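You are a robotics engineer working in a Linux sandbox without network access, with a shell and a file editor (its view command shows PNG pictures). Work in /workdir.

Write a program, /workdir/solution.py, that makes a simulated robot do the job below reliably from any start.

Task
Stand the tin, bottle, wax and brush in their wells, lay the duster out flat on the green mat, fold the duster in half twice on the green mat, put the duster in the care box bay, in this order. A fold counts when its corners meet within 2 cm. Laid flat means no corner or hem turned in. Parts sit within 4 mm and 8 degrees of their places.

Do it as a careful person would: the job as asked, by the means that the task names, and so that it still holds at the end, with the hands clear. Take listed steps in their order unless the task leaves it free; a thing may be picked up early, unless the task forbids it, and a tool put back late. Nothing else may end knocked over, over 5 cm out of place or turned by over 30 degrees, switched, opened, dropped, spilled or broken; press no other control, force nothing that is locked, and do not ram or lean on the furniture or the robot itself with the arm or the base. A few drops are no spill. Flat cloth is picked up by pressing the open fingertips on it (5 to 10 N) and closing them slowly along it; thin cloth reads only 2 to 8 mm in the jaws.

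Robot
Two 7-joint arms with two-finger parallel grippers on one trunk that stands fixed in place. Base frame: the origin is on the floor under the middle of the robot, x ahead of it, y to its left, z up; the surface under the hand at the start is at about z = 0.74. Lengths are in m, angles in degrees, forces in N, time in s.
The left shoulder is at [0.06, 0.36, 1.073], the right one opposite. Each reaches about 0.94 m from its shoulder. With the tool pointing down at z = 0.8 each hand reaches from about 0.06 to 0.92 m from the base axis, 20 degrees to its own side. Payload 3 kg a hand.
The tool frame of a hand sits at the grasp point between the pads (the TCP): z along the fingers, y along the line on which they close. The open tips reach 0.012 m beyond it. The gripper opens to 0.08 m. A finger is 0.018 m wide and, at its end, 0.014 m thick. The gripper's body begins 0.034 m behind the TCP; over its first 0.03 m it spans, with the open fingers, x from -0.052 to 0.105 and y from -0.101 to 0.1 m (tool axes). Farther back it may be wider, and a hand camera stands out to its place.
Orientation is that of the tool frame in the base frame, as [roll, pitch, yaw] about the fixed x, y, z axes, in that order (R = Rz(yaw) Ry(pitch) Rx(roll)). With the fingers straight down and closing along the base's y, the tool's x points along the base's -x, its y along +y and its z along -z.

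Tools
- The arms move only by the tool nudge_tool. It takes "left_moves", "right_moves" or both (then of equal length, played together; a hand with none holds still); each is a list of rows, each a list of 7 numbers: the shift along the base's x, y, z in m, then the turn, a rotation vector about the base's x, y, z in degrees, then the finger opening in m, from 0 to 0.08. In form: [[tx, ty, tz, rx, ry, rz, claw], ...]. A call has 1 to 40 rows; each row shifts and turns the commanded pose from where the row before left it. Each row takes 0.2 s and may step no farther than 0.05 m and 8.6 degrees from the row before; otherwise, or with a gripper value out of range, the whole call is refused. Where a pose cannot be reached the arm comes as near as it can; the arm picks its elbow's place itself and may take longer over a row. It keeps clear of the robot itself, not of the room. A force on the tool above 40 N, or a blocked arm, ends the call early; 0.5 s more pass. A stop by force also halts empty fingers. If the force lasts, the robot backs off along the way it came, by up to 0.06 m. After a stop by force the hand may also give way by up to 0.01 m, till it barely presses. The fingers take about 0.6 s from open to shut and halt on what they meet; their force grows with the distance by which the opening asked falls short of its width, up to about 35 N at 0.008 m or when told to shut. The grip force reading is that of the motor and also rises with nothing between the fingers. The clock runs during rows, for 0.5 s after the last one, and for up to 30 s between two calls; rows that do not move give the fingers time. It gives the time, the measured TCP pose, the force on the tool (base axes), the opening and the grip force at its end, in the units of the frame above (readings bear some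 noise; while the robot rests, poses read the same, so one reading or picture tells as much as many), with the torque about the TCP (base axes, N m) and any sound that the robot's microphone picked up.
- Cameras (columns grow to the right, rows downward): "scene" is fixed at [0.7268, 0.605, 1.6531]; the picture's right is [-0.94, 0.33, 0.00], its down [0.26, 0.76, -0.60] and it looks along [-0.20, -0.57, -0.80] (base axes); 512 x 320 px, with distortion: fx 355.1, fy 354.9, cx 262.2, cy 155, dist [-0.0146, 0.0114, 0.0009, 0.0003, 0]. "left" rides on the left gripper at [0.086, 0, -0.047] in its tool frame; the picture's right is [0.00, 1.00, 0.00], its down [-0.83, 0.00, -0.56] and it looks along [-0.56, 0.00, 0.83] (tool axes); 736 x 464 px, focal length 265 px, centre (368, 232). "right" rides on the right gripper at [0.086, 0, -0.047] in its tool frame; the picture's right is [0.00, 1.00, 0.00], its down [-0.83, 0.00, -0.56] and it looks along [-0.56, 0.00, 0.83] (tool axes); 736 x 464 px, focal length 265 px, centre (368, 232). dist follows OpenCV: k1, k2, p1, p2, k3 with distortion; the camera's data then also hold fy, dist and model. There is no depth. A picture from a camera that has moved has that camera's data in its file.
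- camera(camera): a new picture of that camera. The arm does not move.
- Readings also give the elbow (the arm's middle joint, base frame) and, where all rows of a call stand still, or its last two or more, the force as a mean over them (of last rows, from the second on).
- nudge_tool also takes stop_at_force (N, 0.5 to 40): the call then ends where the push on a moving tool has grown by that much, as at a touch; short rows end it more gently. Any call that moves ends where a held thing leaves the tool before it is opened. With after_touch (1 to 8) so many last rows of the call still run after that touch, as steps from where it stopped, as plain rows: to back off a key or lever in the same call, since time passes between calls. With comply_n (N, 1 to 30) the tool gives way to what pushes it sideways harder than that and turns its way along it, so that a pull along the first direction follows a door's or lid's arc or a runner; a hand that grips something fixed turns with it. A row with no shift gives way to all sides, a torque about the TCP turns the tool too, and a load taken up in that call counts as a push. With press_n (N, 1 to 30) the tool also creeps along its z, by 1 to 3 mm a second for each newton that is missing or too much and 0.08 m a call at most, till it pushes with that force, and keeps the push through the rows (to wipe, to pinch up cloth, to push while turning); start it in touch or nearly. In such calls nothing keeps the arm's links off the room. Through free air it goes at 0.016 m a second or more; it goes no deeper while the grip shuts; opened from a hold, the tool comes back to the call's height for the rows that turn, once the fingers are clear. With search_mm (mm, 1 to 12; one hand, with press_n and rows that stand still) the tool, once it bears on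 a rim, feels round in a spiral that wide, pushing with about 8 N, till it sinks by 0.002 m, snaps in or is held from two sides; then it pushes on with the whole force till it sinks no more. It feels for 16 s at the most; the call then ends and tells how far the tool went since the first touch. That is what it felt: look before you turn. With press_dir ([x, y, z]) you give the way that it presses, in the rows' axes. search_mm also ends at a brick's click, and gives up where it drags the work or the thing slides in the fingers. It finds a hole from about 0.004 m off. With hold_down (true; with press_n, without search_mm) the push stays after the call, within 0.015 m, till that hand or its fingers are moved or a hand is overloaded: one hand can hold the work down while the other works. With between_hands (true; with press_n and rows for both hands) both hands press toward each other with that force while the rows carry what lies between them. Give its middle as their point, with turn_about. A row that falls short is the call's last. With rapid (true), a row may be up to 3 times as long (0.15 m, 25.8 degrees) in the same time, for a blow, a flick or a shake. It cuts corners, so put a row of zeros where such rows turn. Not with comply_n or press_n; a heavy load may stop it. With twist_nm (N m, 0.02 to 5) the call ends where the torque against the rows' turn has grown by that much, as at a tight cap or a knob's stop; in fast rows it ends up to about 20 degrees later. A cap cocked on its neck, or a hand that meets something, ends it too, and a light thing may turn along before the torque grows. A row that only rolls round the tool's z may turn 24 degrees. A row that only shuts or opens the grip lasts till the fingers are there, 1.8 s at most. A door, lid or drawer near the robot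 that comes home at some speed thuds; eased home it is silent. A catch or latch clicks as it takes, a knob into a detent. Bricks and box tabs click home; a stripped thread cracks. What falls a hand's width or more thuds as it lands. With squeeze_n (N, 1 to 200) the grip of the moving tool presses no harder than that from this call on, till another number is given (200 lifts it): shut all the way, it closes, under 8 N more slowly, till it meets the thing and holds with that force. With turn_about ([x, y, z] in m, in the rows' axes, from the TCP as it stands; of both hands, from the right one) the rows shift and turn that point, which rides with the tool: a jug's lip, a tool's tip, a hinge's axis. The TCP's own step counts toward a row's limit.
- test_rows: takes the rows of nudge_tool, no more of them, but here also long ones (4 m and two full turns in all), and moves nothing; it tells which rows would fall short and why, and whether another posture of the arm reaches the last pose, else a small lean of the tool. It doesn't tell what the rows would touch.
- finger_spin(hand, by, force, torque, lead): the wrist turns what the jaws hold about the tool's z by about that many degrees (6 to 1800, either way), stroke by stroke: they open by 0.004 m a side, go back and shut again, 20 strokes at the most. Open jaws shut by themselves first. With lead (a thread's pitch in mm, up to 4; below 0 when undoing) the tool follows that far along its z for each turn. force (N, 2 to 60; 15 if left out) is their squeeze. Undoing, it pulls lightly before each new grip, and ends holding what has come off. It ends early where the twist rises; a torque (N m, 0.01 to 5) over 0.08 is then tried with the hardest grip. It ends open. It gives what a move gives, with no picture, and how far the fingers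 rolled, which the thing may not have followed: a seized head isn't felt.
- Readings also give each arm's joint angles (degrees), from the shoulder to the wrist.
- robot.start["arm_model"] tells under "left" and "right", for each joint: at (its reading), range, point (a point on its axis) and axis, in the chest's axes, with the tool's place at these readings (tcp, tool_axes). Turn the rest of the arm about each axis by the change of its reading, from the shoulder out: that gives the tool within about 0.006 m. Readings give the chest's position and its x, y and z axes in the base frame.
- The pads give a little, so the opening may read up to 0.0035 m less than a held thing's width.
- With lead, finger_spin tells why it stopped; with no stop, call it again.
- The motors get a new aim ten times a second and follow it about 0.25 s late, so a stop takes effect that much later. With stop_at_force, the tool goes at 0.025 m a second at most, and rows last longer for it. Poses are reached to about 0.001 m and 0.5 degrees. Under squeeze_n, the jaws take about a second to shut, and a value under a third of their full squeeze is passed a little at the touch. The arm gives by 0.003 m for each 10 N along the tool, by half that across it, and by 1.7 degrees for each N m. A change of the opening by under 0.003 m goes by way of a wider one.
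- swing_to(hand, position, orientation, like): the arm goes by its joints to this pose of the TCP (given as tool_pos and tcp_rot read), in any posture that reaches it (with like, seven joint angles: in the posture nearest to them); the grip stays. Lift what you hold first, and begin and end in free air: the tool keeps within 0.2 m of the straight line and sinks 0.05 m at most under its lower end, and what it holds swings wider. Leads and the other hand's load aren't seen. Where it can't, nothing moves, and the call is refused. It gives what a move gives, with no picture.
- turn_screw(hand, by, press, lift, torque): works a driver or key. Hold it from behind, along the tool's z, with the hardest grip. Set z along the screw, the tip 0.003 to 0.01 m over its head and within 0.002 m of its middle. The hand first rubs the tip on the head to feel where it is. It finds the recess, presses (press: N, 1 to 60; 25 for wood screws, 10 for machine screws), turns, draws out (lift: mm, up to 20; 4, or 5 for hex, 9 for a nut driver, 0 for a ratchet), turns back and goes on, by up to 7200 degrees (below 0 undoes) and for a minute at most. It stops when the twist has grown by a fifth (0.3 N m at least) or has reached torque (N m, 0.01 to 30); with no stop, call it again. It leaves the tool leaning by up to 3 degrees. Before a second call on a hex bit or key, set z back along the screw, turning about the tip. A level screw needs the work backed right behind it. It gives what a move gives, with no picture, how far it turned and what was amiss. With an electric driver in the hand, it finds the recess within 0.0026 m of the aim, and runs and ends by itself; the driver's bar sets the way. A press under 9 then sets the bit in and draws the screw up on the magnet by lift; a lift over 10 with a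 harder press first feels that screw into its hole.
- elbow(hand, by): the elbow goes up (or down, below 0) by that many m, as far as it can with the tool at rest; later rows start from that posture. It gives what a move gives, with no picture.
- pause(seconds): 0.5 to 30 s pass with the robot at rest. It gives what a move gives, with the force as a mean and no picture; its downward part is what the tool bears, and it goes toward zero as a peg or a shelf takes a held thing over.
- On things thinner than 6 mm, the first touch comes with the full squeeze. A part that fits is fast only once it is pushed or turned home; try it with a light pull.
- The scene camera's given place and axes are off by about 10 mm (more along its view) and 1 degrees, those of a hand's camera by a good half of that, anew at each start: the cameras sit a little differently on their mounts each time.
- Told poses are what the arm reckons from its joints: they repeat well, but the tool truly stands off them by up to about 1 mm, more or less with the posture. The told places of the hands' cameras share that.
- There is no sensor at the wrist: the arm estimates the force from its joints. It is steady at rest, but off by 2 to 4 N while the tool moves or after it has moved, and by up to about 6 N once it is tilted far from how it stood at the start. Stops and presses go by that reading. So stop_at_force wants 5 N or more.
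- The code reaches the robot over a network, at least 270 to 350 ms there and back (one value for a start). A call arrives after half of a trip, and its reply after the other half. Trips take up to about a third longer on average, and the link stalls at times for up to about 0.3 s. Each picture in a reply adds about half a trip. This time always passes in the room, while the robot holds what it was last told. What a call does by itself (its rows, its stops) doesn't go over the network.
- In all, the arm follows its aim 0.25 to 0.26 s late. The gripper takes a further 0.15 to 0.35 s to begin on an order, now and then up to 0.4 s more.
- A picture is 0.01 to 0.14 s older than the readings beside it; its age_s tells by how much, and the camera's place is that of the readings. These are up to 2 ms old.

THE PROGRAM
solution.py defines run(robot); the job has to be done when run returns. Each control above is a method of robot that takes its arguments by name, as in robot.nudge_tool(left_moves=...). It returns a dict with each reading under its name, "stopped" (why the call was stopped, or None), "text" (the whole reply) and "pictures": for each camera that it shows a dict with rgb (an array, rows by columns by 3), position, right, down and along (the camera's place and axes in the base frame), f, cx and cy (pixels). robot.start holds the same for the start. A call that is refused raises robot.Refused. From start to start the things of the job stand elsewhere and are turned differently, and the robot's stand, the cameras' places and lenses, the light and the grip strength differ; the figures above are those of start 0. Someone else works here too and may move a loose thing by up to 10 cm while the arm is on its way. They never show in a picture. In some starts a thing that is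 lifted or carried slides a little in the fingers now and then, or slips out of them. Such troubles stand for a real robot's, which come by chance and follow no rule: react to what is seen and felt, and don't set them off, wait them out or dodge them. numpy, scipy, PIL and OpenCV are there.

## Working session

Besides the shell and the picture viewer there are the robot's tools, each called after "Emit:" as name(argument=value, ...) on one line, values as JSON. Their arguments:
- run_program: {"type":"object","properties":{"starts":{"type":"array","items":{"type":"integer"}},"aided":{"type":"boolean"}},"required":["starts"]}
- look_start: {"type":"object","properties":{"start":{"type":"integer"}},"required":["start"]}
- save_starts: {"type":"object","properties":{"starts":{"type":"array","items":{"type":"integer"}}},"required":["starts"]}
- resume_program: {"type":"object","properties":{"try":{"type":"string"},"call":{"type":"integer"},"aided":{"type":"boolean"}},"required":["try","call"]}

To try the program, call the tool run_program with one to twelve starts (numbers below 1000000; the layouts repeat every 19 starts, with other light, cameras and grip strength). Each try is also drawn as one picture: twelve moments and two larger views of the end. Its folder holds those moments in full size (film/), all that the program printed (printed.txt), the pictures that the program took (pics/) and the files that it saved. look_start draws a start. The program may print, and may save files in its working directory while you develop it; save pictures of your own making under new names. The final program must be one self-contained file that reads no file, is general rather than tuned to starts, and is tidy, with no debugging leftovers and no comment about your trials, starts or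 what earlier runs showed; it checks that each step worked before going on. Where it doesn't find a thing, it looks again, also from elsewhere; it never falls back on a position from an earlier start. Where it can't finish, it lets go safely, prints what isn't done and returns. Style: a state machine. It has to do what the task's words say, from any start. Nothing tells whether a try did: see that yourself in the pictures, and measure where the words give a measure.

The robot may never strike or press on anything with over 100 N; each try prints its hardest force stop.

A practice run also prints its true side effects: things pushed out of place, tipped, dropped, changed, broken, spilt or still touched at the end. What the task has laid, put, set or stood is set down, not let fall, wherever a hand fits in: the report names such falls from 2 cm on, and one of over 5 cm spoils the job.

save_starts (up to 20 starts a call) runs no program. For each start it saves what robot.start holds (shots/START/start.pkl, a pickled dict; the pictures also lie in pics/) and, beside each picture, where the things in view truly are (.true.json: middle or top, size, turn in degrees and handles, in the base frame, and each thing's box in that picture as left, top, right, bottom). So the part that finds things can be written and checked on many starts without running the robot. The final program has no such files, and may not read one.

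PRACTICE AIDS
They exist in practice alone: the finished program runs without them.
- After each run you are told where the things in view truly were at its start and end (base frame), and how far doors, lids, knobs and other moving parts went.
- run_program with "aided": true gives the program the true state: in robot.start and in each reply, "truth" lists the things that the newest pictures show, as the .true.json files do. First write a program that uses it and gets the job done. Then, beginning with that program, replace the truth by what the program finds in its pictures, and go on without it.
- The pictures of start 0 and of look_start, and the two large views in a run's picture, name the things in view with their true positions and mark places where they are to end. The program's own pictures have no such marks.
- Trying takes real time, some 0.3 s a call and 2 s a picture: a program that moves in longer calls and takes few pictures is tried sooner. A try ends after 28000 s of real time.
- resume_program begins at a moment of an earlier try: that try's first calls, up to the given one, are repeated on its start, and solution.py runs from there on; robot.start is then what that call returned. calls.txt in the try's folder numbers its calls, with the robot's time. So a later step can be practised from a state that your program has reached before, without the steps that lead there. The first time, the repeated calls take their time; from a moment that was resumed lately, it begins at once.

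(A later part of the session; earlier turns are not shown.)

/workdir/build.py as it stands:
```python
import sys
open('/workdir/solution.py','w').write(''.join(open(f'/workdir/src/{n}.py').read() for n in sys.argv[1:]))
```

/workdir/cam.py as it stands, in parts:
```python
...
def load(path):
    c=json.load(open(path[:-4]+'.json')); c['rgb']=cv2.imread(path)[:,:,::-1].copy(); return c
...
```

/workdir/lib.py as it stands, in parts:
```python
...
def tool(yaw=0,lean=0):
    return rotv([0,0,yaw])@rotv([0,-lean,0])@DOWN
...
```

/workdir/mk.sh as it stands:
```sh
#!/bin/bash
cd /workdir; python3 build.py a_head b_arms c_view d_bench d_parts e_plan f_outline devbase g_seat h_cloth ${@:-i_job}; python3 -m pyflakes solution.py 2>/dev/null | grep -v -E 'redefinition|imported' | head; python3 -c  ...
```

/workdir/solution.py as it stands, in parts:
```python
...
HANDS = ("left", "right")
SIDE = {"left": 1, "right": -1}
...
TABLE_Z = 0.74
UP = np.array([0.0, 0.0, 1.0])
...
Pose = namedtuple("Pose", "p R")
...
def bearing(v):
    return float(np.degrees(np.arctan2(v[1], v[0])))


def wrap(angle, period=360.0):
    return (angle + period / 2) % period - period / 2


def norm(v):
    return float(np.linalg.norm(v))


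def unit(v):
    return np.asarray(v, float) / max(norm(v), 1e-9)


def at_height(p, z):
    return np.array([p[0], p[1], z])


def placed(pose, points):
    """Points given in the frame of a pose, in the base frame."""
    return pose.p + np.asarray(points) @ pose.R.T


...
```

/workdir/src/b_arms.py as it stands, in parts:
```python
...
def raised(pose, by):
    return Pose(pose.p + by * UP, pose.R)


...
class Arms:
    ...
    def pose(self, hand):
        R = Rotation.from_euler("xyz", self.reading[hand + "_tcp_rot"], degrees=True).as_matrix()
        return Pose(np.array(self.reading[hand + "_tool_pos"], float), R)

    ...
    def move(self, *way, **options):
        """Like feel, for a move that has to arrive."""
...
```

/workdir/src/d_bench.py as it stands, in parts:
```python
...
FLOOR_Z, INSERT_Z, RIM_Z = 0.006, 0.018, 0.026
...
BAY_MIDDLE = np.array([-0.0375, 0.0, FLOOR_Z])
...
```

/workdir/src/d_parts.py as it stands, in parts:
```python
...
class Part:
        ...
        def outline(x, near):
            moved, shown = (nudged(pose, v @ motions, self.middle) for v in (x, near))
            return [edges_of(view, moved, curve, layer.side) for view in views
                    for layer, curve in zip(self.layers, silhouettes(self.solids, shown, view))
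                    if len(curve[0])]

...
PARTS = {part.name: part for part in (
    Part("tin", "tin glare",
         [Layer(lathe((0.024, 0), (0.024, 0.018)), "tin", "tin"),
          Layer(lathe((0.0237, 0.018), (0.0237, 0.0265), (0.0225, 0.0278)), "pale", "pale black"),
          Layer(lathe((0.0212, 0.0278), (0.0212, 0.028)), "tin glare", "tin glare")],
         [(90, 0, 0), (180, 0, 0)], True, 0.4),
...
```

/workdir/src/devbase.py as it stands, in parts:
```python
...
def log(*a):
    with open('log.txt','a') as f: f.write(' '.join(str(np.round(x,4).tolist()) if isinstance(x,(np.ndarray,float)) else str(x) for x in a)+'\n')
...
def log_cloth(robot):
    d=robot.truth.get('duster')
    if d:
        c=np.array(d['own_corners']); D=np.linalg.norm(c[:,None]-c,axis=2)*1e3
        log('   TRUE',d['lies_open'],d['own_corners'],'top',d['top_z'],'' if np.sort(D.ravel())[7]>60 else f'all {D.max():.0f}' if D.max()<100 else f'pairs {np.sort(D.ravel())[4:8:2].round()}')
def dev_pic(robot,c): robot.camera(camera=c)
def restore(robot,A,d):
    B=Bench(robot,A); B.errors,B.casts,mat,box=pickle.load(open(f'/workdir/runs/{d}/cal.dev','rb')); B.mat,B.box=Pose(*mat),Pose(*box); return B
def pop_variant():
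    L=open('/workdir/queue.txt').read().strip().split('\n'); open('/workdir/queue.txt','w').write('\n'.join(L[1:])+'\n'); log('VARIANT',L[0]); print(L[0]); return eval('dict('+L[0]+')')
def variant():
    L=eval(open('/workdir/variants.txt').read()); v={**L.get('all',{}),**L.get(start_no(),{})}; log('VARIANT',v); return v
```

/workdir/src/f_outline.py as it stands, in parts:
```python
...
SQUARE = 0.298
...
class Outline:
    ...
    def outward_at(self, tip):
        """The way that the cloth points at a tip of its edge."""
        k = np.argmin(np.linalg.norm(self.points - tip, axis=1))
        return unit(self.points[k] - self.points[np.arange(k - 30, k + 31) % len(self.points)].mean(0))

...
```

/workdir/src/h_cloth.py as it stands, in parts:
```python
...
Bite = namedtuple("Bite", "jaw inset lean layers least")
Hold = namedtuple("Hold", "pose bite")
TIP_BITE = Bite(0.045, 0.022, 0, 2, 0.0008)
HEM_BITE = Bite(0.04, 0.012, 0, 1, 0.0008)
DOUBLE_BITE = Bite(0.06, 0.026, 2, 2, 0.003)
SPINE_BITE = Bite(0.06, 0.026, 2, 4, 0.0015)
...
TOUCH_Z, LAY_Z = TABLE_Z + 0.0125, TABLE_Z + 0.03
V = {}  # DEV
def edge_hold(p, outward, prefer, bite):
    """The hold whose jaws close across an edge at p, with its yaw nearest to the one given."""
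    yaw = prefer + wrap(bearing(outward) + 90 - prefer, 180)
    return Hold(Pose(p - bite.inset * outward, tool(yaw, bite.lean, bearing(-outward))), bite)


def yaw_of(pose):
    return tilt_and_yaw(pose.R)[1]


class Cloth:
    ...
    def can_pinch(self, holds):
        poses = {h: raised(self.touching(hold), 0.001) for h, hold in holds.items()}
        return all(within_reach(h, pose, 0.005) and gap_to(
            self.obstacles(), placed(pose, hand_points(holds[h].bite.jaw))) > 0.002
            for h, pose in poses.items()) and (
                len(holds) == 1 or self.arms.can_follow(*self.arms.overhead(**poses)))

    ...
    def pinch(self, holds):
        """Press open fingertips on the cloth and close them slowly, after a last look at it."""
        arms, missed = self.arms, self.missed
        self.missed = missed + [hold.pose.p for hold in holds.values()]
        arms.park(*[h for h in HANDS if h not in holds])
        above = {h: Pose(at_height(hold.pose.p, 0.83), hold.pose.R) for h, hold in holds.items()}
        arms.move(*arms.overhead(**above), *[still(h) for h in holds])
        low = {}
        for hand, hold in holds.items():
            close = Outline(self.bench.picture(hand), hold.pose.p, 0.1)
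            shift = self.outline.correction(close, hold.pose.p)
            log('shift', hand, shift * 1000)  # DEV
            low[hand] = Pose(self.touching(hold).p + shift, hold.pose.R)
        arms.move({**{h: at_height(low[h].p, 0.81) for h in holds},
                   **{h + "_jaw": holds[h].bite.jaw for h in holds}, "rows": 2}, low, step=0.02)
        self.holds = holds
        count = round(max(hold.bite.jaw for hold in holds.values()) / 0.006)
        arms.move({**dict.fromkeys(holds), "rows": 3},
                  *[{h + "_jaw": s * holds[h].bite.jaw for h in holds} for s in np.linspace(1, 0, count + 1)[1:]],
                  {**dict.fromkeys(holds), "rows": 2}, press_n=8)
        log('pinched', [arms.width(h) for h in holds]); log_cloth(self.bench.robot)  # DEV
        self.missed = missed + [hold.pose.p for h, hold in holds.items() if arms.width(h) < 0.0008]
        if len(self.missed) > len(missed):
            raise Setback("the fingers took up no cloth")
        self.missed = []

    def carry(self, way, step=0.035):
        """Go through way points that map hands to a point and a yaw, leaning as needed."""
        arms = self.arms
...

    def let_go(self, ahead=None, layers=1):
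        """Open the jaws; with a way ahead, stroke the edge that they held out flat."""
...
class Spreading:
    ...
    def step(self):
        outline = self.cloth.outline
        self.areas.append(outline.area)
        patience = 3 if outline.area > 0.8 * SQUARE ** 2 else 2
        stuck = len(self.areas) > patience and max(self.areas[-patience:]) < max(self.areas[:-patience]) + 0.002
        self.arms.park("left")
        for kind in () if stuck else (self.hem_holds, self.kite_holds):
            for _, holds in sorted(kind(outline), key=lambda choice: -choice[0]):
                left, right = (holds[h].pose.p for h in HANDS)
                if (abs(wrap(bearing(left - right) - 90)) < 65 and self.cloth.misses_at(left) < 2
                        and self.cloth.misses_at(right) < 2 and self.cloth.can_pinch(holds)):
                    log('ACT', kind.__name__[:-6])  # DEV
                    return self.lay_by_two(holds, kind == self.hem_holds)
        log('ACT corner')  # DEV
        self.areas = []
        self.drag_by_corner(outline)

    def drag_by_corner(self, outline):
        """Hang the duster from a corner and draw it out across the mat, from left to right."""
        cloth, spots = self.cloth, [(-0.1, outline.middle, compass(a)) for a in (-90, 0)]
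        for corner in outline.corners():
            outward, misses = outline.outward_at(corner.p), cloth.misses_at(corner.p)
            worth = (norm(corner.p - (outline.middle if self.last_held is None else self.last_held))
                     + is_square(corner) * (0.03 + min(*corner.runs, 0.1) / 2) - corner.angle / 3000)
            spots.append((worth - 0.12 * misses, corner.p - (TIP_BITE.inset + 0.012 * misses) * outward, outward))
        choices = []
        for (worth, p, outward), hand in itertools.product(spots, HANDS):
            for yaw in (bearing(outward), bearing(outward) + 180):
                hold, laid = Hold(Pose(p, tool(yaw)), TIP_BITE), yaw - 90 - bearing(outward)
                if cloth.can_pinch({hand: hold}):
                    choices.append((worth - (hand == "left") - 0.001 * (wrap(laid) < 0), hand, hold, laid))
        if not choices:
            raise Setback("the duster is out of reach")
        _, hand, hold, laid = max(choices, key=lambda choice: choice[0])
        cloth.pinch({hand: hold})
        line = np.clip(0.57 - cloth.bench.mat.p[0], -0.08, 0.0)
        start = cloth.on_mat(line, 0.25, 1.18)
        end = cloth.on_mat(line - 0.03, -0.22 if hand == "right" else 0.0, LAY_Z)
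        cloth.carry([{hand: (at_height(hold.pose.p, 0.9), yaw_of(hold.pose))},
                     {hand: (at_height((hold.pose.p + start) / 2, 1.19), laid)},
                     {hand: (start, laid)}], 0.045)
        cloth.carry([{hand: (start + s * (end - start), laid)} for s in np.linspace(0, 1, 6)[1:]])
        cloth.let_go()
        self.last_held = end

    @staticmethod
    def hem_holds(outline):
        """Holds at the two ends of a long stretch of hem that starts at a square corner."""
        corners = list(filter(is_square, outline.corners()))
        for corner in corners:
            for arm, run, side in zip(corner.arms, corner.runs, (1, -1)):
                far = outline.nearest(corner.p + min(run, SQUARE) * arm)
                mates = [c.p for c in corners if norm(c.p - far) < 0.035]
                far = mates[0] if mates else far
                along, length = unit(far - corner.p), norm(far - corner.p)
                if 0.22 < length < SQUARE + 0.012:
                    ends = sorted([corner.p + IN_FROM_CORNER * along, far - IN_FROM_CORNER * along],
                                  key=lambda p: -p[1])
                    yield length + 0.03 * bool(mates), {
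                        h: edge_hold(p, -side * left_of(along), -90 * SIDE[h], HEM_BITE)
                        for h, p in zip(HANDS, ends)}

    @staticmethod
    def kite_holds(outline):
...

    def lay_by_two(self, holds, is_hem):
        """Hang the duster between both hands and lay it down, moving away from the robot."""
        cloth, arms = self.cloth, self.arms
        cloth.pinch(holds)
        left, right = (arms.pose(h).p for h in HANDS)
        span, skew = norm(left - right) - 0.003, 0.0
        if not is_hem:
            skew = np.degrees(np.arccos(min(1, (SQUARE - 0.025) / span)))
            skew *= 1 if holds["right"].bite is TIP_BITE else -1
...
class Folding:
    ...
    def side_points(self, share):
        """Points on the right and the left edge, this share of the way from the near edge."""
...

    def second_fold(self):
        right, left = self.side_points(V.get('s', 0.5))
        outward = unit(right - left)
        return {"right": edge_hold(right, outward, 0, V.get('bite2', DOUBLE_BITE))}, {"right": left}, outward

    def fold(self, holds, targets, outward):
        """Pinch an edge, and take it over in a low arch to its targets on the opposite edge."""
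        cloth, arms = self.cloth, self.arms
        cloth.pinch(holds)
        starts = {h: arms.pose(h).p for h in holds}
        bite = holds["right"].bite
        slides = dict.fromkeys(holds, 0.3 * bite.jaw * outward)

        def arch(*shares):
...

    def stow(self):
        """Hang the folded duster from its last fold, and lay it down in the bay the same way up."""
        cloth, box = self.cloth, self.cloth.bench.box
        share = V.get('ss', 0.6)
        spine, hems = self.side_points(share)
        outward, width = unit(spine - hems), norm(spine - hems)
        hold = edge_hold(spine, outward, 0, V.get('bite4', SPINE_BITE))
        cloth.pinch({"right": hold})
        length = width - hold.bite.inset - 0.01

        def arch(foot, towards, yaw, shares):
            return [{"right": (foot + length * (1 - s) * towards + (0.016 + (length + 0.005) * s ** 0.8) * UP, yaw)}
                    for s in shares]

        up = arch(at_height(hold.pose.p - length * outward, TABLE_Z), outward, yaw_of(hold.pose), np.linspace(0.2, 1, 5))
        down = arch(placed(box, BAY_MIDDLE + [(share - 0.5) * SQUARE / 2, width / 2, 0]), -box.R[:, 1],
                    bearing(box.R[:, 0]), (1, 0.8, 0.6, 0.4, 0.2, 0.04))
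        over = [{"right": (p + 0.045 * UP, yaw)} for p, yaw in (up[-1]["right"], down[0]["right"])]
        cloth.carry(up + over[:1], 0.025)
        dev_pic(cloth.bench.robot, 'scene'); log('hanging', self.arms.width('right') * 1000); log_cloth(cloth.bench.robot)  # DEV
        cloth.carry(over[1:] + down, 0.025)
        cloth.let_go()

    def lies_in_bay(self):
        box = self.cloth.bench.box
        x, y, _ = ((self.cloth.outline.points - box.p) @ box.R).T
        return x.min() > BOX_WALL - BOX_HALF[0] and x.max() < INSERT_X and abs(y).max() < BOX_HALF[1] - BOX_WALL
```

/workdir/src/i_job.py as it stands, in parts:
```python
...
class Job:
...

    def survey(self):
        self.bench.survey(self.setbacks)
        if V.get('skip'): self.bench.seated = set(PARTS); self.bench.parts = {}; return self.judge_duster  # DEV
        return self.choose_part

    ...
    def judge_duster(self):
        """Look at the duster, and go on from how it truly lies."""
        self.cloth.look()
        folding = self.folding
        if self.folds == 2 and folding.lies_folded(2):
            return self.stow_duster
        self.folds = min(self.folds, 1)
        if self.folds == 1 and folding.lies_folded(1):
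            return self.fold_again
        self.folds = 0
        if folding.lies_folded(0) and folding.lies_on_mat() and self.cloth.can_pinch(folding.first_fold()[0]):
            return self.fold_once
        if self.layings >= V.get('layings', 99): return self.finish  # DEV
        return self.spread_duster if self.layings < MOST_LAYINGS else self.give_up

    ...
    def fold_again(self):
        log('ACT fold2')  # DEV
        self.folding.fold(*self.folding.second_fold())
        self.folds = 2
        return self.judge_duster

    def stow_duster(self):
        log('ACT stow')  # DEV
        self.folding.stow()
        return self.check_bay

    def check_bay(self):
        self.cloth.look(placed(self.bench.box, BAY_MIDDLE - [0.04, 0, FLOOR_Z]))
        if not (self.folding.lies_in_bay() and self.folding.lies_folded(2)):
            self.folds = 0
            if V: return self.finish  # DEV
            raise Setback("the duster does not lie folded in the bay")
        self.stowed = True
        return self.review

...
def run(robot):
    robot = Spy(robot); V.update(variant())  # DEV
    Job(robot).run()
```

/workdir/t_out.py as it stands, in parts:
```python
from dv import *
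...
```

```bash
cd /workdir; grep -h press_n runs/020*/log.txt | sed -E 's/q \[[^]]*\]//; s/the force on the tool passed.*/FORCE/' | cut -c1-160; python3 tops.py '020_*' 8 0.4
```

```text
#18 t=55.6 r=84 right [0.6661, -0.2375, 0.7537] rot [180.0, 0.4, -172.8] F [-0.1, -0.8, 7.1] w 0.0022  {'press_n': 8} 
#29 t=89.7 r=172 right [0.5236, -0.0822, 0.7523] rot [-180.0, -0.1, -84.4] F [0.0, -0.8, 1.9] w 0.012  {'press_n': 8} stopped in row 9 (right hand): FORCE
#39 t=116.9 r=231 right [0.5231, -0.084, 0.7539] rot [179.9, 0.4, 129.4] F [0.2, 0.9, 9.1] w 0.0029  {'press_n': 8} 
#50 t=150.4 r=321 right [0.5032, -0.1013, 0.7539] rot [-179.7, -0.1, -79.6] F [1.9, 0.2, 6.6] w 0.0022  {'press_n': 8} 
#60 t=179.2 r=377 right [0.4987, -0.1012, 0.7539] rot [179.6, 0.2, 103.5] F [-1.3, -0.2, 8.0] w 0.0024  {'press_n': 8} 
#71 t=215.2 r=464 right [0.6467, -0.0888, 0.7538] rot [-179.8, 0.2, -127.2] F [1.4, 0.5, 8.4] w 0.0022  {'press_n': 8} 
#81 t=247.9 r=522 right [0.6472, -0.0863, 0.7537] rot [180.0, -0.2, -120.5] F [0.3, 0.3, 7.9] w 0.0022  {'press_n': 8} 
#18 t=54.4 r=80 right [0.6102, -0.1117, 0.7526] rot [-180.0, 0.0, 140.9] F [1.0, -1.0, 1.0] w 0.0292  {'press_n': 8} stopped in row 5 (right hand): FORCE
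#28 t=85.8 r=154 right [0.6429, -0.0956, 0.7553] rot [179.8, 0.3, -121.3] F [-0.5, -0.6, 7.9] w 0.0038  {'press_n': 8} 
#38 t=119.5 r=247 right [0.6445, -0.1034, 0.7551] rot [-179.4, 0.0, -114.9] F [-1.2, 0.2, 8.1] w 0.0041  {'press_n': 8} 
#48 t=145.9 r=295 right [0.6209, -0.08, 0.7523] rot [179.9, 0.0, 121.6] F [-0.5, -0.2, -0.1] w 0.0227  {'press_n': 8} stopped in row 7 (right hand): FORCE
#58 t=175.6 r=357 right [0.6386, -0.0806, 0.7539] rot [-179.7, -0.1, -124.5] F [-1.6, -2.4, 7.6] w 0.0046  {'press_n': 8} 
#17 t=52.9 r=98 right [0.6964, -0.0859, 0.7554] rot [179.6, -0.3, 31.8] F [2.4, -1.0, 8.1] w 0.0061  {'press_n': 8} 
#28 t=85.9 r=205 right [0.5976, -0.1079, 0.7539] rot [179.9, -0.3, 99.3] F [-1.6, 0.8, 8.5] w 0.0025  {'press_n': 8} 
#41 t=133.8 r=336 left [0.5795, -0.0464, 0.7536] rot [179.9, 0.1, 24.3] F [-0.3, -2.5, 7.7] w 0.0051  {'press_n': 8} 
#41 t=133.8 r=336 right [0.5823, -0.3625, 0.7523] rot [-179.9, 0.0, -74.0] F [-1.9, -0.6, 6.7] w 0.0022  {'press_n': 8} 
#56 t=165.5 r=404 left [0.6796, -0.007, 0.754] rot [179.7, -0.1, 32.8] F [0.7, -3.8, 7.5] w 0.0024  {'press_n': 8} 
#56 t=165.5 r=404 right [0.5096, -0.1151, 0.7545] rot [180.0, 0.1, -147.3] F [1.0, -0.9, 7.6] w 0.0025  {'press_n': 8} 
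#72 t=208.7 r=493 left [0.5308, -0.0439, 0.7537] rot [179.6, -0.1, 94.3] F [-0.2, -3.1, 8.1] w 0.0064  {'press_n': 8} 
#72 t=208.7 r=493 right [0.5527, -0.3036, 0.7534] rot [-179.6, -0.2, -85.6] F [-0.9, 1.0, 9.2] w 0.0033  {'press_n': 8} 
#88 t=251.7 r=586 left [0.528, 0.0262, 0.7534] rot [179.5, -0.2, 89.1] F [0.9, -3.7, 8.6] w 0.0024  {'press_n': 8} 
#88 t=251.7 r=586 right [0.5245, -0.2375, 0.7536] rot [-179.8, 0.0, -90.8] F [-0.4, 1.2, 5.8] w 0.005  {'press_n': 8} 
#105 t=293.1 r=677 right [0.7294, -0.2343, 0.756] rot [178.0, 0.4, -178.1] F [1.9, 2.1, 7.3] w 0.0075  {'press_n': 8} 
#119 t=329.8 r=776 right [0.7357, -0.0447, 0.7551] rot [177.5, 0.4, -178.0] F [-2.4, 1.3, 8.2] w 0.0069  {'press_n': 8} 
#17 t=56.0 r=105 right [0.6516, -0.2061, 0.7556] rot [-179.8, -0.4, 12.0] F [-1.8, 1.2, 7.9] w 0.0065  {'press_n': 8} 
#28 t=88.4 r=207 right [0.5087, -0.2058, 0.7536] rot [179.5, -0.1, 120.5] F [0.2, 0.9, 7.2] w 0.0026  {'press_n': 8} 
#39 t=122.8 r=294 right [0.5687, -0.0975, 0.7541] rot [179.9, 0.2, 99.0] F [-0.8, -0.5, 7.3] w 0.0032  {'press_n': 8} 
#50 t=153.6 r=377 right [0.5954, -0.1078, 0.7537] rot [180.0, -0.1, -100.2] F [-0.2, 1.1, 8.9] w 0.0029  {'press_n': 8} 
#60 t=173.5 r=409 right [0.594, -0.1136, 0.7523] rot [-180.0, -0.1, -107.4] F [-2.1, 1.6, 1.1] w 0.0333  {'press_n': 8} stopped in row 5 (right hand): FORCE
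#70 t=196.0 r=448 right [0.5913, -0.1258, 0.7546] rot [179.8, 0.0, -105.3] F [-0.9, -0.2, 7.8] w 0.0032  {'press_n': 8} 
#80 t=222.5 r=501 right [0.6032, -0.1118, 0.7525] rot [180.0, 0.0, -107.7] F [-1.5, 1.1, 8.1] w 0.0032  {'press_n': 8} 
#17 t=51.1 r=65 right [0.6578, -0.1149, 0.7524] rot [180.0, 0.1, 141.2] F [1.0, -1.7, 0.7] w 0.039  {'press_n': 8} stopped in row 4 (right hand): FORCE
#27 t=82.0 r=129 right [0.6445, -0.1128, 0.755] rot [179.7, 0.6, -167.4] F [2.0, -0.1, 8.5] w 0.0027  {'press_n': 8} 
#38 t=112.1 r=201 right [0.5522, -0.1373, 0.7527] rot [-180.0, 0.0, 117.3] F [-0.5, 0.3, -0.1] w 0.034  {'press_n': 8} stopped in row 5 (right hand): FORCE
#48 t=139.8 r=251 right [0.6306, -0.2438, 0.755] rot [179.8, -0.3, 29.6] F [-0.1, -0.1, 6.1] w 0.005  {'press_n': 8} 
#59 t=170.9 r=323 right [0.6796, -0.1766, 0.7538] rot [-179.9, 0.2, -122.2] F [0.0, -0.1, 8.3] w 0.0025  {'press_n': 8} 
#69 t=198.6 r=373 right [0.6828, -0.1776, 0.754] rot [-179.8, 0.1, -124.9] F [0.7, -2.2, 9.5] w 0.0025  {'press_n': 8} 
#79 t=224.2 r=411 right [0.5269, -0.194, 0.7539] rot [179.8, 0.2, 124.3] F [-0.9, -2.5, 7.9] w 0.0025  {'press_n': 8} 
#17 t=53.4 r=74 right [0.5306, -0.0966, 0.7525] rot [180.0, 0.0, 113.9] F [1.0, -0.5, 2.3] w 0.0481  {'press_n': 8} stopped in row 5 (right hand): FORCE
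#27 t=83.9 r=148 right [0.6064, -0.2476, 0.754] rot [180.0, -0.3, -9.9] F [-0.2, -2.5, 8.4] w 0.0049  {'press_n': 8} 
#38 t=119.1 r=249 right [0.5503, -0.1008, 0.7537] rot [-179.6, 0.1, -117.0] F [-0.4, -2.0, 9.2] w 0.0029  {'press_n': 8} 
#48 t=145.7 r=291 right [0.5536, -0.1035, 0.7524] rot [179.8, -0.3, -125.1] F [-0.6, -1.2, 3.4] w 0.0223  {'press_n': 8} stopped in row 7 (right hand): FORCE
#58 t=172.8 r=337 right [0.517, -0.1228, 0.7542] rot [-179.9, 0.3, 133.2] F [-1.1, -2.0, 8.4] w 0.0023  {'press_n': 8} 
#69 t=203.3 r=414 right [0.6181, -0.1003, 0.7538] rot [-180.0, -0.3, -90.1] F [-2.2, -2.7, 8.4] w 0.0029  {'press_n': 8} 
#79 t=226.9 r=455 right [0.6209, -0.1012, 0.7536] rot [-179.9, 0.3, -95.5] F [0.7, -0.7, 8.4] w 0.0029  {'press_n': 8} 
#17 t=51.4 r=78 right [0.7548, -0.4328, 0.7528] rot [179.9, -0.2, -13.7] F [-1.3, -2.5, 8.2] w 0.0026  {'press_n': 8} 
#30 t=84.0 r=157 left [0.5261, -0.1924, 0.7539] rot [179.6, 0.0, 40.6] F [-1.5, 1.3, 2.9] w 0.0142  {'press_n': 8} stopped in row 8 (right hand): FORCE
#30 t=84.0 r=157 right [0.5624, -0.5085, 0.7518] rot [-180.0, 0.0, -100.4] F [1.0, -1.9, 0.3] w 0.0171  {'press_n': 8} stopped in row 8 (right hand): FORCE
#44 t=115.0 r=214 left [0.5238, -0.1893, 0.7539] rot [179.8, -0.1, 42.0] F [0.4, 1.9, 9.4] w 0.0026  {'press_n': 8} 
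#44 t=115.0 r=214 right [0.5644, -0.4985, 0.7519] rot [179.9, 0.0, -92.7] F [-1.7, -1.5, 8.3] w 0.0023  {'press_n': 8} 
#61 t=165.2 r=337 left [0.587, -0.093, 0.754] rot [179.5, -0.2, 78.0] F [1.1, 0.4, 8.1] w 0.002  {'press_n': 8} 
#61 t=165.2 r=337 right [0.5335, -0.3291, 0.7537] rot [-179.6, -0.1, -101.9] F [-0.6, -0.4, 7.1] w 0.0084  {'press_n': 8} 
#74 t=201.1 r=410 right [0.512, -0.2951, 0.7534] rot [-179.9, 0.1, -147.9] F [-0.4, 0.3, 7.8] w 0.0026  {'press_n': 8} 
#85 t=228.4 r=477 right [0.6601, -0.3157, 0.7539] rot [-179.9, -0.2, 6.8] F [0.8, -1.2, 7.7] w 0.0072  {'press_n': 8} 
#96 t=266.3 r=576 right [0.5087, -0.3273, 0.7535] rot [180.0, 0.1, 123.1] F [-2.2, -0.9, 7.3] w 0.0067  {'press_n': 8} 
53
```

View /workdir/v/m.png

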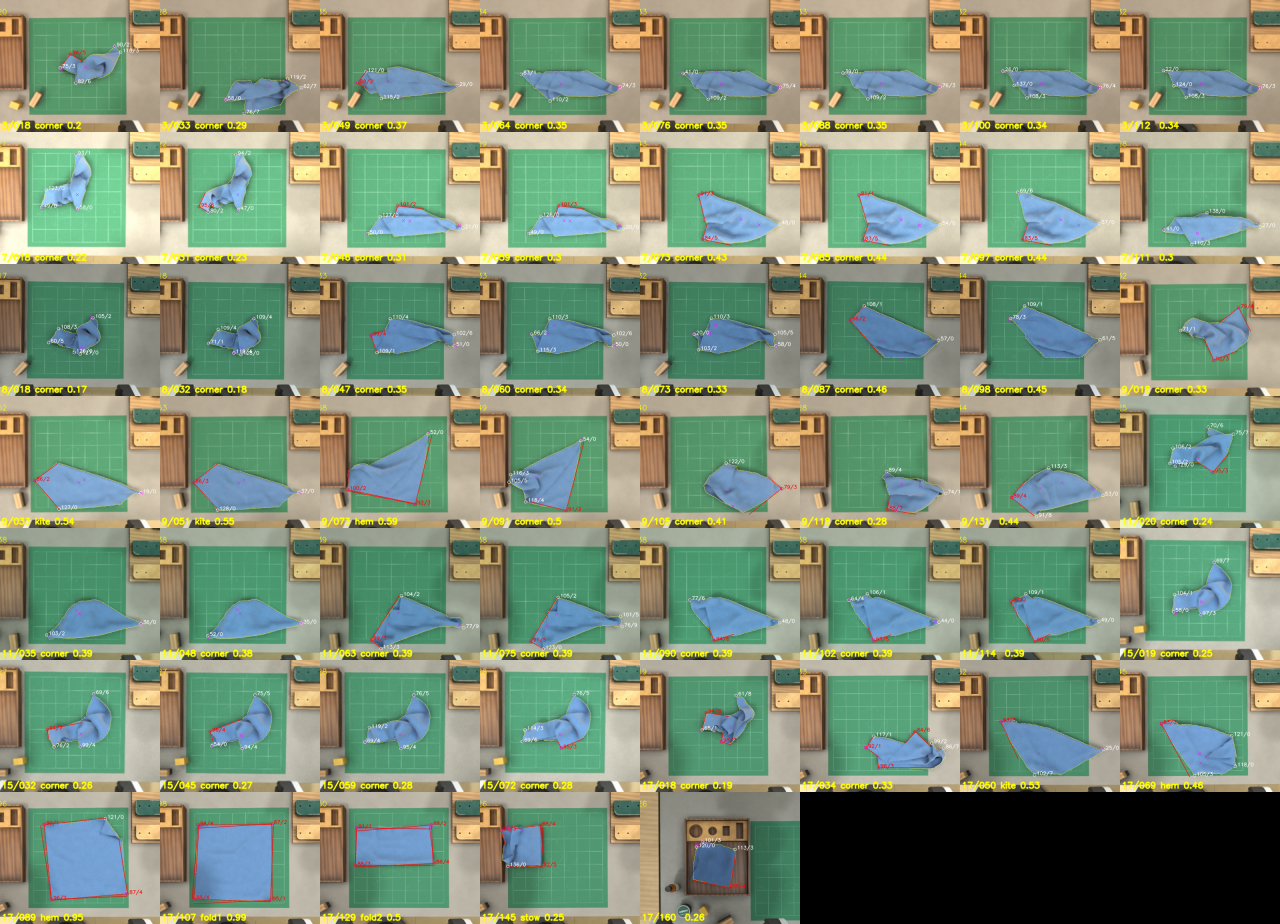

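```bash
cd /workdir; sed -n '/ACT fold1/,$p' runs/020_start17/log.txt | grep -v -E 'correction|^outline' | sed -E 's/q \[[^]]*\]//' | cut -c1-190 | grep -v ' pic ' | tail -52; ls runs/020_start17/pics | tail -45 | grep png | tr '\n' ' '; grep -B7 'held thing' runs/020_start9/log.txt runs/020_start17/log.txt -h | sed -E 's/q \[[^]]*\]//' | cut -c1-170
```

```text
#93 t=258.6 r=607 left [0.7581, 0.0175, 0.7684] rot [-179.8, 0.0, 89.0] F [0.1, -2.8, -0.4] w 0.0024   
#93 t=258.6 r=607 right [0.7664, -0.2448, 0.7687] rot [-179.8, 0.0, -91.2] F [0.3, 0.6, -0.6] w 0.0017   
#94 t=260.7 r=614 left [0.758, 0.0174, 0.7685] rot [-179.8, 0.0, 89.1] F [0.0, -3.3, 0.6] w 0.0254   
#94 t=260.7 r=614 right [0.766, -0.2448, 0.7686] rot [-179.8, 0.0, -91.2] F [0.6, 0.7, -0.7] w 0.0247   
   TRUE 0.49 [[0.75, 0.019, 0.776], [0.787, 0.025, 0.757], [0.793, -0.261, 0.748], [0.776, -0.251, 0.769]] top 0.776 pairs [29. 42.]
#95 t=262.4 r=620 left [0.797, 0.0166, 0.7583] rot [174.9, 2.4, 88.9] F [0.8, -1.5, -0.6] w 0.0254   
#95 t=262.4 r=620 right [0.8062, -0.2451, 0.7566] rot [179.9, 0.0, -91.2] F [0.1, -0.1, -0.8] w 0.0247   
#96 t=264.2 r=624 left [0.7976, 0.0166, 0.8386] rot [174.6, 2.4, 88.9] F [1.4, -2.4, 0.0] w 0.0254   
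#96 t=264.2 r=624 right [0.806, -0.2454, 0.8364] rot [-179.9, 0.0, -91.2] F [0.9, -0.4, -1.0] w 0.0247   
   TRUE 0.5 [[0.788, 0.03, 0.756], [0.791, 0.028, 0.754], [0.803, -0.258, 0.746], [0.794, -0.254, 0.747]] top 0.757 pairs [ 4. 10.]
#99 t=269.8 r=631 left [0.3998, 0.579, 1.0196] rot [-180.0, 0.2, 135.2] F [2.4, -4.3, -0.8] w 0.0254   
#100 t=274.0 r=635 right [0.5518, -0.1299, 1.0727] rot [-179.8, -34.0, -0.1] F [-0.3, 0.9, -1.3] w 0.08   
   TRUE 0.5 [[0.788, 0.03, 0.756], [0.791, 0.028, 0.754], [0.803, -0.258, 0.746], [0.794, -0.254, 0.747]] top 0.757 pairs [ 4. 10.]
sides 1 [7.0046, -0.5211, -6.1869, -2.6864] 0.9902
ACT fold2
#102 t=280.9 r=642 right [0.7276, -0.2356, 0.829] rot [177.9, 0.0, -178.0] F [1.2, -1.4, -1.1] w 0.08   
shift right [-0.6355, 0.6268, 0.0]
#104 t=283.3 r=646 right [0.7274, -0.2347, 0.7556] rot [177.9, 0.1, -178.0] F [0.8, 0.7, 0.6] w 0.06   
#105 t=293.1 r=677 right [0.7294, -0.2343, 0.756] rot [178.0, 0.4, -178.1] F [1.9, 2.1, 7.3] w 0.0075  {'press_n': 8} 
pinched [0.0075]
   TRUE 0.47 [[0.786, 0.018, 0.757], [0.789, 0.016, 0.754], [0.789, -0.27, 0.746], [0.773, -0.264, 0.764]] top 0.768 pairs [ 5. 25.]
#106 t=294.7 r=684 right [0.7252, -0.1948, 0.8136] rot [-179.9, -0.5, -178.2] F [0.7, 0.6, -1.1] w 0.0044   
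#107 t=296.8 r=692 right [0.725, -0.1081, 0.8451] rot [-180.0, 0.1, -177.8] F [-1.1, 0.1, -1.0] w 0.0044   
slide right [0.8024, -12.5454, 0.0] 0.695 4.4
   TRUE 0.28 [[0.786, 0.018, 0.757], [0.789, 0.016, 0.754], [0.777, -0.142, 0.815], [0.777, -0.113, 0.867]] top 0.867 pairs [ 5. 60.]
#109 t=299.3 r=702 right [0.7221, -0.0218, 0.7693] rot [-179.9, -0.1, -178.3] F [0.8, 0.1, -0.8] w 0.0045   
#110 t=301.4 r=709 right [0.7214, -0.0217, 0.7689] rot [180.0, 0.0, -178.2] F [1.0, 0.3, -1.1] w 0.0245   
   TRUE 0.24 [[0.787, 0.021, 0.755], [0.789, 0.015, 0.754], [0.777, -0.063, 0.753], [0.778, -0.044, 0.76]] top 0.778 all 85
#111 t=303.2 r=716 right [0.7194, 0.0379, 0.7575] rot [179.8, 0.2, -178.2] F [0.8, -0.7, -1.8] w 0.0245   
#112 t=304.8 r=723 right [0.7189, 0.038, 0.8363] rot [179.7, 0.1, -178.2] F [1.2, -0.3, -2.1] w 0.0245   
   TRUE 0.25 [[0.789, 0.062, 0.752], [0.791, 0.056, 0.752], [0.777, 0.003, 0.763], [0.779, 0.074, 0.766]] top 0.779 all 71
#114 t=311.5 r=730 right [0.5522, -0.131, 1.0735] rot [179.6, -34.0, 0.0] F [0.7, 0.5, -0.1] w 0.0795   
   TRUE 0.25 [[0.789, 0.062, 0.752], [0.791, 0.056, 0.752], [0.777, 0.003, 0.763], [0.779, 0.074, 0.766]] top 0.779 all 71
sides 2 [1.6264, 12.296, -0.005, -4.1849] 1.0254
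ACT stow
#116 t=318.3 r=737 right [0.7392, -0.0408, 0.8294] rot [177.7, 0.2, -178.4] F [-0.2, 0.2, -0.8] w 0.0795   
shift right [-4.6386, -5.6528, 0.0]
#118 t=320.7 r=742 right [0.7344, -0.0467, 0.7571] rot [177.7, 0.2, -178.3] F [-0.2, 0.3, 0.8] w 0.0595   
#119 t=329.8 r=776 right [0.7357, -0.0447, 0.7551] rot [177.5, 0.4, -178.0] F [-2.4, 1.3, 8.2] w 0.0069  {'press_n': 8} 
pinched [0.0069]
   TRUE 0.22 [[0.791, 0.049, 0.752], [0.793, 0.044, 0.752], [0.786, -0.007, 0.771], [0.783, 0.069, 0.749]] top 0.773 all 79
#120 t=333.0 r=787 right [0.7338, 0.0698, 0.9133] rot [178.9, 2.0, -178.9] F [0.7, 0.0, -1.6] w 0.0063   
hanging 6.3
   TRUE 0.09 [[0.794, 0.086, 0.798], [0.784, 0.078, 0.792], [0.803, 0.089, 0.803], [0.786, 0.088, 0.784]] top 0.93 all 26
#122 t=338.5 r=808 right [0.7042, 0.1616, 0.7714] rot [172.1, 9.7, 179.7] F [0.3, 0.7, -0.1] w 0.0062   
#123 t=344.9 r=830 right [0.7039, 0.1617, 0.7713] rot [172.2, 9.7, 179.7] F [0.7, 0.1, 0.0] w 0.0252   
#124 t=346.6 r=835 right [0.7037, 0.1619, 0.8507] rot [172.2, 9.7, 179.7] F [0.6, 0.8, 0.6] w 0.0252   
   TRUE 0.26 [[0.784, 0.238, 0.752], [0.78, 0.223, 0.753], [0.789, 0.253, 0.752], [0.775, 0.273, 0.748]] top 0.777 all 50
#126 t=351.7 r=843 right [0.3988, -0.5787, 1.02] rot [-179.9, 0.0, -135.0] F [0.5, 1.2, 0.0] w 0.0252   
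#127 t=356.7 r=849 left [0.6041, 0.1949, 1.0721] rot [179.8, -34.0, 0.1] F [-1.7, -1.5, -0.8] w 0.0799   
   TRUE 0.26 [[0.784, 0.238, 0.752], [0.78, 0.223, 0.753], [0.789, 0.253, 0.752], [0.775, 0.273, 0.748]] top 0.777 all 50
#129 t=362.0 r=855 left [0.4001, 0.5787, 1.0204] rot [179.9, 0.0, 135.1] F [2.9, -1.8, 0.9] w 0.0799   
084_left.png 085_right.png 089_right.png 092_left.png 093_right.png 103_left.png 104_right.png 107_right.png 111_left.png 112_right.png 118_left.png 119_right.png 124_left.png 125_right.png 129_right.png 132_right.png 138_right.png 143_right.png 145_right.png 148_right.png 152_scene.png 156_right.png 160_left.png shift right [-0.137, 0.1027, 0.0]
#60 t=155.7 r=303 left [0.5858, -0.0926, 0.7556] rot [179.8, 0.0, 78.0] F [-1.4, 1.1, 3.1] w 0.0406   
#60 t=155.7 r=303 right [0.5322, -0.3302, 0.7549] rot [179.9, -0.2, -101.7] F [2.6, 0.6, 1.4] w 0.04   
#61 t=165.2 r=337 left [0.587, -0.093, 0.754] rot [179.5, -0.2, 78.0] F [1.1, 0.4, 8.1] w 0.002  {'press_n': 8} 
#61 t=165.2 r=337 right [0.5335, -0.3291, 0.7537] rot [-179.6, -0.1, -101.9] F [-0.6, -0.4, 7.1] w 0.0084  {'press_n': 8} 
pinched [0.002, 0.0084]
   TRUE 0.58 [[0.582, -0.078, 0.752], [0.535, -0.337, 0.762], [0.789, -0.407, 0.752], [0.557, -0.229, 0.742]] top 0.771 
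#62 t=166.8 r=344 left [0.5825, -0.0935, 0.8236] rot [-179.7, 0.0, 78.1] F [-1.0, 1.7, 1.3] w 0.002   stopped in row 4 (right hand): the held thing left the tool; the com
#62 t=166.8 r=344 right [0.53, -0.3322, 0.8254] rot [179.9, 0.1, -102.1] F [-2.6, -2.2, 0.9] w 0.0   stopped in row 4 (right hand): the held thing left the tool; the comm
SETBACK stopped in row 4 (right hand): the held thing left the tool; the commanded pose is now the measured one
--
shift right [0.9455, 2.4286, 0.0]
#40 t=114.7 r=277 left [0.5791, -0.0468, 0.7536] rot [179.9, -0.1, 24.4] F [0.4, -1.1, 2.5] w 0.04   
#40 t=114.7 r=277 right [0.5837, -0.3627, 0.7573] rot [-179.8, 0.0, -74.1] F [0.6, 1.0, -2.3] w 0.045   
#41 t=133.8 r=336 left [0.5795, -0.0464, 0.7536] rot [179.9, 0.1, 24.3] F [-0.3, -2.5, 7.7] w 0.0051  {'press_n': 8} 
#41 t=133.8 r=336 right [0.5823, -0.3625, 0.7523] rot [-179.9, 0.0, -74.0] F [-1.9, -0.6, 6.7] w 0.0022  {'press_n': 8} 
pinched [0.0051, 0.0022]
   TRUE 0.52 [[0.691, 0.02, 0.747], [0.571, -0.126, 0.741], [0.586, -0.374, 0.752], [0.531, -0.146, 0.741]] top 0.766 
#42 t=135.2 r=342 left [0.5781, -0.0482, 0.8034] rot [179.7, 0.0, 24.3] F [-1.9, -4.1, 2.5] w 0.0   stopped in row 3 (left hand): the held thing left the tool; the comman
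#42 t=135.2 r=342 right [0.5829, -0.3606, 0.8037] rot [-179.3, -0.3, -74.4] F [1.1, -1.0, 0.6] w 0.0022   stopped in row 3 (left hand): the held thing left the tool; the 
SETBACK stopped in row 3 (left hand): the held thing left the tool; the commanded pose is now the measured one
```

```bash
cd /workdir; cat mm.py; grep -A1 '^outline' runs/020_start17/log.txt | grep TRUE | cut -c1-200; python3 mm.py 0.6 3 020_start17=107,124,129,132,138,143,145,156,160
```

```text
# mm.py scale cols run:ids ... : sheet of pictures from several runs (ids: python slice or comma list)
from dv import *
sc=float(sys.argv[1]); cols=int(sys.argv[2]); ims=[]
for a in sys.argv[3:]:
    r,sel=a.split('=');  d=sorted(glob.glob(f'runs/{r}*'))[0] if '_' not in r else 'runs/'+r
    f=sorted(glob.glob(d+'/pics/*.png'))
    f=eval('f['+sel+']') if ':' in sel else [x for x in f if int(os.path.basename(x).split('_')[0]) in map(int,sel.split(','))]
    for x in f:
        im=cv2.resize(cv2.imread(x)[:,:,::-1],(int(736*sc),int(464*sc)),interpolation=cv2.INTER_AREA); cv2.putText(im,r+'/'+os.path.basename(x)[:-4],(4,16),0,0.5,(255,255,0),1,cv2.LINE_AA); ims.append(im)
sheet(ims,cols)
   TRUE 0.19 [[0.655, -0.062, 0.746], [0.669, -0.184, 0.741], [0.786, -0.202, 0.747], [0.617, -0.143, 0.741]] top 0.821 
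   TRUE 0.33 [[0.583, -0.337, 0.788], [0.64, -0.258, 0.741], [0.593, -0.082, 0.741], [0.514, -0.135, 0.744]] top 0.796 
   TRUE 0.53 [[0.694, 0.013, 0.747], [0.571, -0.131, 0.741], [0.591, -0.379, 0.745], [0.528, -0.15, 0.741]] top 0.764 
   TRUE 0.46 [[0.685, 0.009, 0.747], [0.568, -0.138, 0.741], [0.559, -0.162, 0.764], [0.533, -0.144, 0.741]] top 0.768 pairs [34. 36.]
   TRUE 0.95 [[0.803, -0.001, 0.754], [0.518, -0.026, 0.741], [0.54, -0.317, 0.741], [0.773, -0.218, 0.744]] top 0.757 
   TRUE 0.99 [[0.518, 0.042, 0.741], [0.799, 0.019, 0.758], [0.806, -0.26, 0.747], [0.515, -0.253, 0.751]] top 0.758 
   TRUE 0.5 [[0.788, 0.03, 0.756], [0.791, 0.028, 0.754], [0.803, -0.258, 0.746], [0.794, -0.254, 0.747]] top 0.757 pairs [ 4. 10.]
   TRUE 0.25 [[0.789, 0.062, 0.752], [0.791, 0.056, 0.752], [0.777, 0.003, 0.763], [0.779, 0.074, 0.766]] top 0.779 all 71
   TRUE 0.26 [[0.784, 0.238, 0.752], [0.78, 0.223, 0.753], [0.789, 0.253, 0.752], [0.775, 0.273, 0.748]] top 0.777 all 50
```

View /workdir/v/m.png

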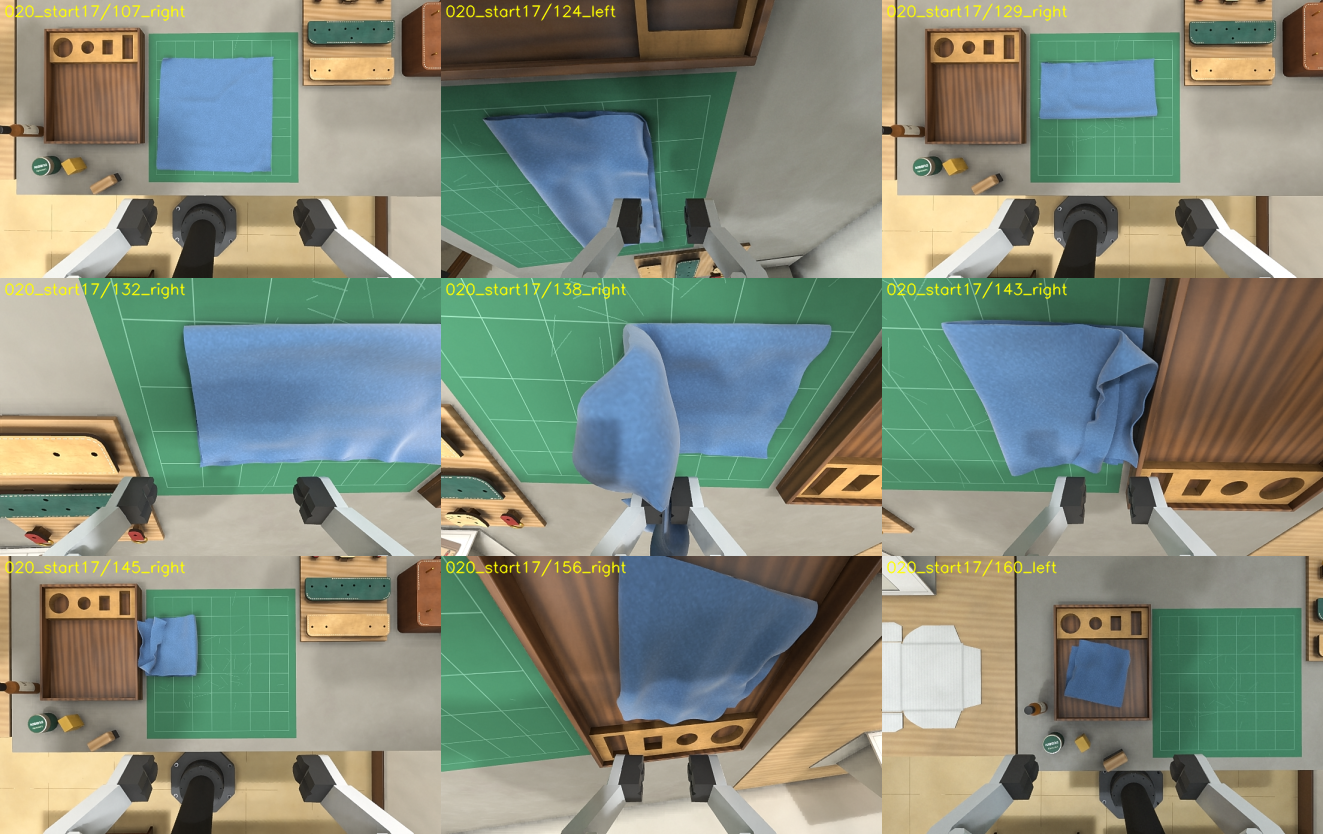

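```bash
cd /workdir; cp src/h_cloth.py src/old_h_cloth2.py; python3 - <<'E'
import re
p='src/h_cloth.py'; s=open(p).read()
old=s[s.index("        count = round(max(hold.bite.jaw"):s.index("        log('pinched'")]
new='''        arms.move({**dict.fromkeys(holds), "rows": 3}, press_n=8)
        bare = {h: raised(arms.aim[h], 0.002) for h in holds if arms.pose(h).p[2] < TOUCH_Z + 0.0005}
        log('pressed', [arms.pose(h).p[2] for h in holds], list(bare))  # DEV
        count = round(max(hold.bite.jaw for hold in holds.values()) / 0.006)
        arms.move({**dict.fromkeys(holds), **bare},
                  *[{h + "_jaw": s * holds[h].bite.jaw for h in holds} for s in np.linspace(1, 0, count + 1)[1:]],
                  {**dict.fromkeys(holds), "rows": 2}, **({} if bare or V.get('nopress') else {"press_n": 8}))
        arms.aim.update({h: arms.pose(h) for h in holds})
'''
s=s.replace(old,new)
s=s.replace('''                hold, laid = Hold(Pose(p, tool(yaw)), TIP_BITE), yaw - 90 - bearing(outward)
                if cloth.can_pinch({hand: hold}):
                    choices.append((worth - (hand == "left") - 0.001 * (wrap(laid) < 0), hand, hold, laid))
''','''                hold = Hold(Pose(p, tool(yaw)), TIP_BITE)
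                if cloth.can_pinch({hand: hold}):
                    choices.append((worth - (hand == "left") - abs(wrap(yaw + 90 * SIDE[hand])) / 1e5, hand, hold))
''').replace('''        _, hand, hold, laid = max(choices, key=lambda choice: choice[0])
''','''        _, hand, hold = max(choices, key=lambda choice: choice[0])
        laid = -90 * SIDE[hand]
''')
s=s.replace("(self.hem_holds, self.kite_holds):","(self.hem_holds, *[self.kite_holds] * V.get('kite', 1), self.diagonal_holds):")
s=s.replace('''    def lay_by_two(self''','''    @staticmethod
    def diagonal_holds(outline):
        """Holds at the two ends of a duster that is drawn out from corner to corner."""
        apart = np.linalg.norm(outline.points[::2, None] - outline.points[::2], axis=2)
        if apart.max() > 0.365:
            ends = sorted(outline.points[::2][list(np.unravel_index(apart.argmax(), apart.shape))], key=lambda p: -p[1])
            ways = [unit(outline.outward_at(p) + unit(p - outline.middle)) for p in ends]
            yield apart.max(), {h: Hold(Pose(p - TIP_BITE.inset * outward, tool(bearing(-outward))), TIP_BITE)
                                for h, p, outward in zip(HANDS, ends, ways)}

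    def lay_by_two(self''')
a=s.index("    def second_fold(self):"); b=s.index("    def fold(self, holds")
s=s[:a]+s[b:]
a=s.index("    def stow(self):"); b=s.index("    def lies_in_bay")
s=s[:a]+'''    def lay_hanging(self, length, foot, ahead, drag):
        """Lift the duster by its last fold, and lay it down with its hems at the foot."""
        cloth, start = self.cloth, self.arms.pose("right")
        yaw = yaw_of(start) + wrap(bearing(ahead) + 90 - yaw_of(start), 180)
        foot = foot - drag * ahead
        top = TABLE_Z + RIM_Z * (foot[2] > TABLE_Z) + length + 0.04
        cloth.carry([{"right": (at_height(start.p, top), yaw_of(start))}], 0.025)
        dev_pic(cloth.bench.robot, 'scene'); log('hanging', self.arms.width('right') * 1000); log_cloth(cloth.bench.robot)  # DEV
        cloth.carry([{"right": (at_height(foot, top), yaw)}] + [
            {"right": (foot + (length + drag) * (1 - s) * ahead + (0.016 + length * s ** V.get('pow', 0.8)) * UP, yaw)}
            for s in np.linspace(1, 0, 7)], 0.025)
        log('laid'); log_cloth(cloth.bench.robot)  # DEV
        cloth.let_go()

    def fold_at_middle(self):
        """Pinch both layers across their middle, so that the two halves hang together."""
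        right, left = self.side_points(V.get('s', 0.5))
        across, bite = unit(right - left), V.get('bite2', MIDDLE_BITE)
        hold = edge_hold((right + left) / 2, across, 0, bite)
        self.cloth.pinch({"right": hold})
        self.lay_hanging((norm(right - left) - bite.jaw) / 2, at_height(hold.pose.p - 0.08 * across, TABLE_Z), across,
                         V.get('drag', 0.06))

    def stow(self):
        """Hang the folded duster from its last fold, and lay it down in the bay the same way up."""
        box, share = self.cloth.bench.box, V.get('ss', 0.5)
        spine, hems = self.side_points(share)
        width, bite = norm(spine - hems), V.get('bite4', SPINE_BITE)
        self.cloth.pinch({"right": edge_hold(spine, unit(spine - hems), 0, bite)})
        self.lay_hanging(width - bite.inset - 0.01, placed(box, BAY_MIDDLE + [(share - 0.5) * SQUARE / 2, width / 2 - 0.01, 0]),
                         -box.R[:, 1], V.get('drag4', 0.03))

'''+s[b:]
s=s.replace("DOUBLE_BITE = Bite(0.06, 0.026, 2, 2, 0.003)","MIDDLE_BITE = Bite(0.07, 0.0, 0, 2, 0.003)")
open(p,'w').write(s)
p='src/i_job.py'; s=open(p).read()
s=s.replace("self.folding.fold(*self.folding.second_fold())","self.folding.fold_at_middle()")
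s=s.replace('''    def survey(self):
''','''    def survey(self):
        if V.get('run'): restore(self.bench, V['run']); self.folds = V.get('folds', 0); self.bench.seated = set(PARTS); return self.judge_duster  # DEV
''').replace("V.update(variant())","V.update(variant() if robot.start['t'] < 1 else pop_variant())")
s=s.replace('''        log('ACT stow')  # DEV
''','''        log('ACT stow')  # DEV
        if V.get('nostow'): return None  # DEV
''')
s=s.replace('''        if self.layings >= V.get('layings', 99): return self.finish  # DEV''','''        if self.layings >= V.get('layings', 99): return None  # DEV''').replace("            if V: return self.finish  # DEV","            if V: return None  # DEV")
open(p,'w').write(s)
p='src/devbase.py'; s=open(p).read()
a=s.index("def restore"); b=s.index("def pop_variant")
s=s[:a]+'''def restore(B,d):
    B.errors,B.casts,mat,box=pickle.load(open(f'/workdir/runs/{d}/cal.dev','rb')); B.mat,B.box=Pose(*mat),Pose(*box)
'''+s[b:]
open(p,'w').write(s)
E
./mk.sh; sed -n 96,103p runs/020_start17/calls.txt | cut -c1-120
B="run='020_start17',folds=1,skip=1,layings=0,setbacks=1"
cat > queue.txt <<E
$B
$B,bite2=Bite(0.055,0,0,2,0.001),s=0.6,ss=0.6
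$B,bite2=Bite(0.08,0,0,2,0.001),bite4=Bite(0.07,0.035,2,4,0.001)
E
```

```text
96 264.2 s nudge_tool
97 264.5 s camera
98 265.0 s camera
99 269.8 s nudge_tool
100 274.0 s nudge_tool
101 274.4 s camera
102 280.9 s nudge_tool
103 281.3 s camera
```

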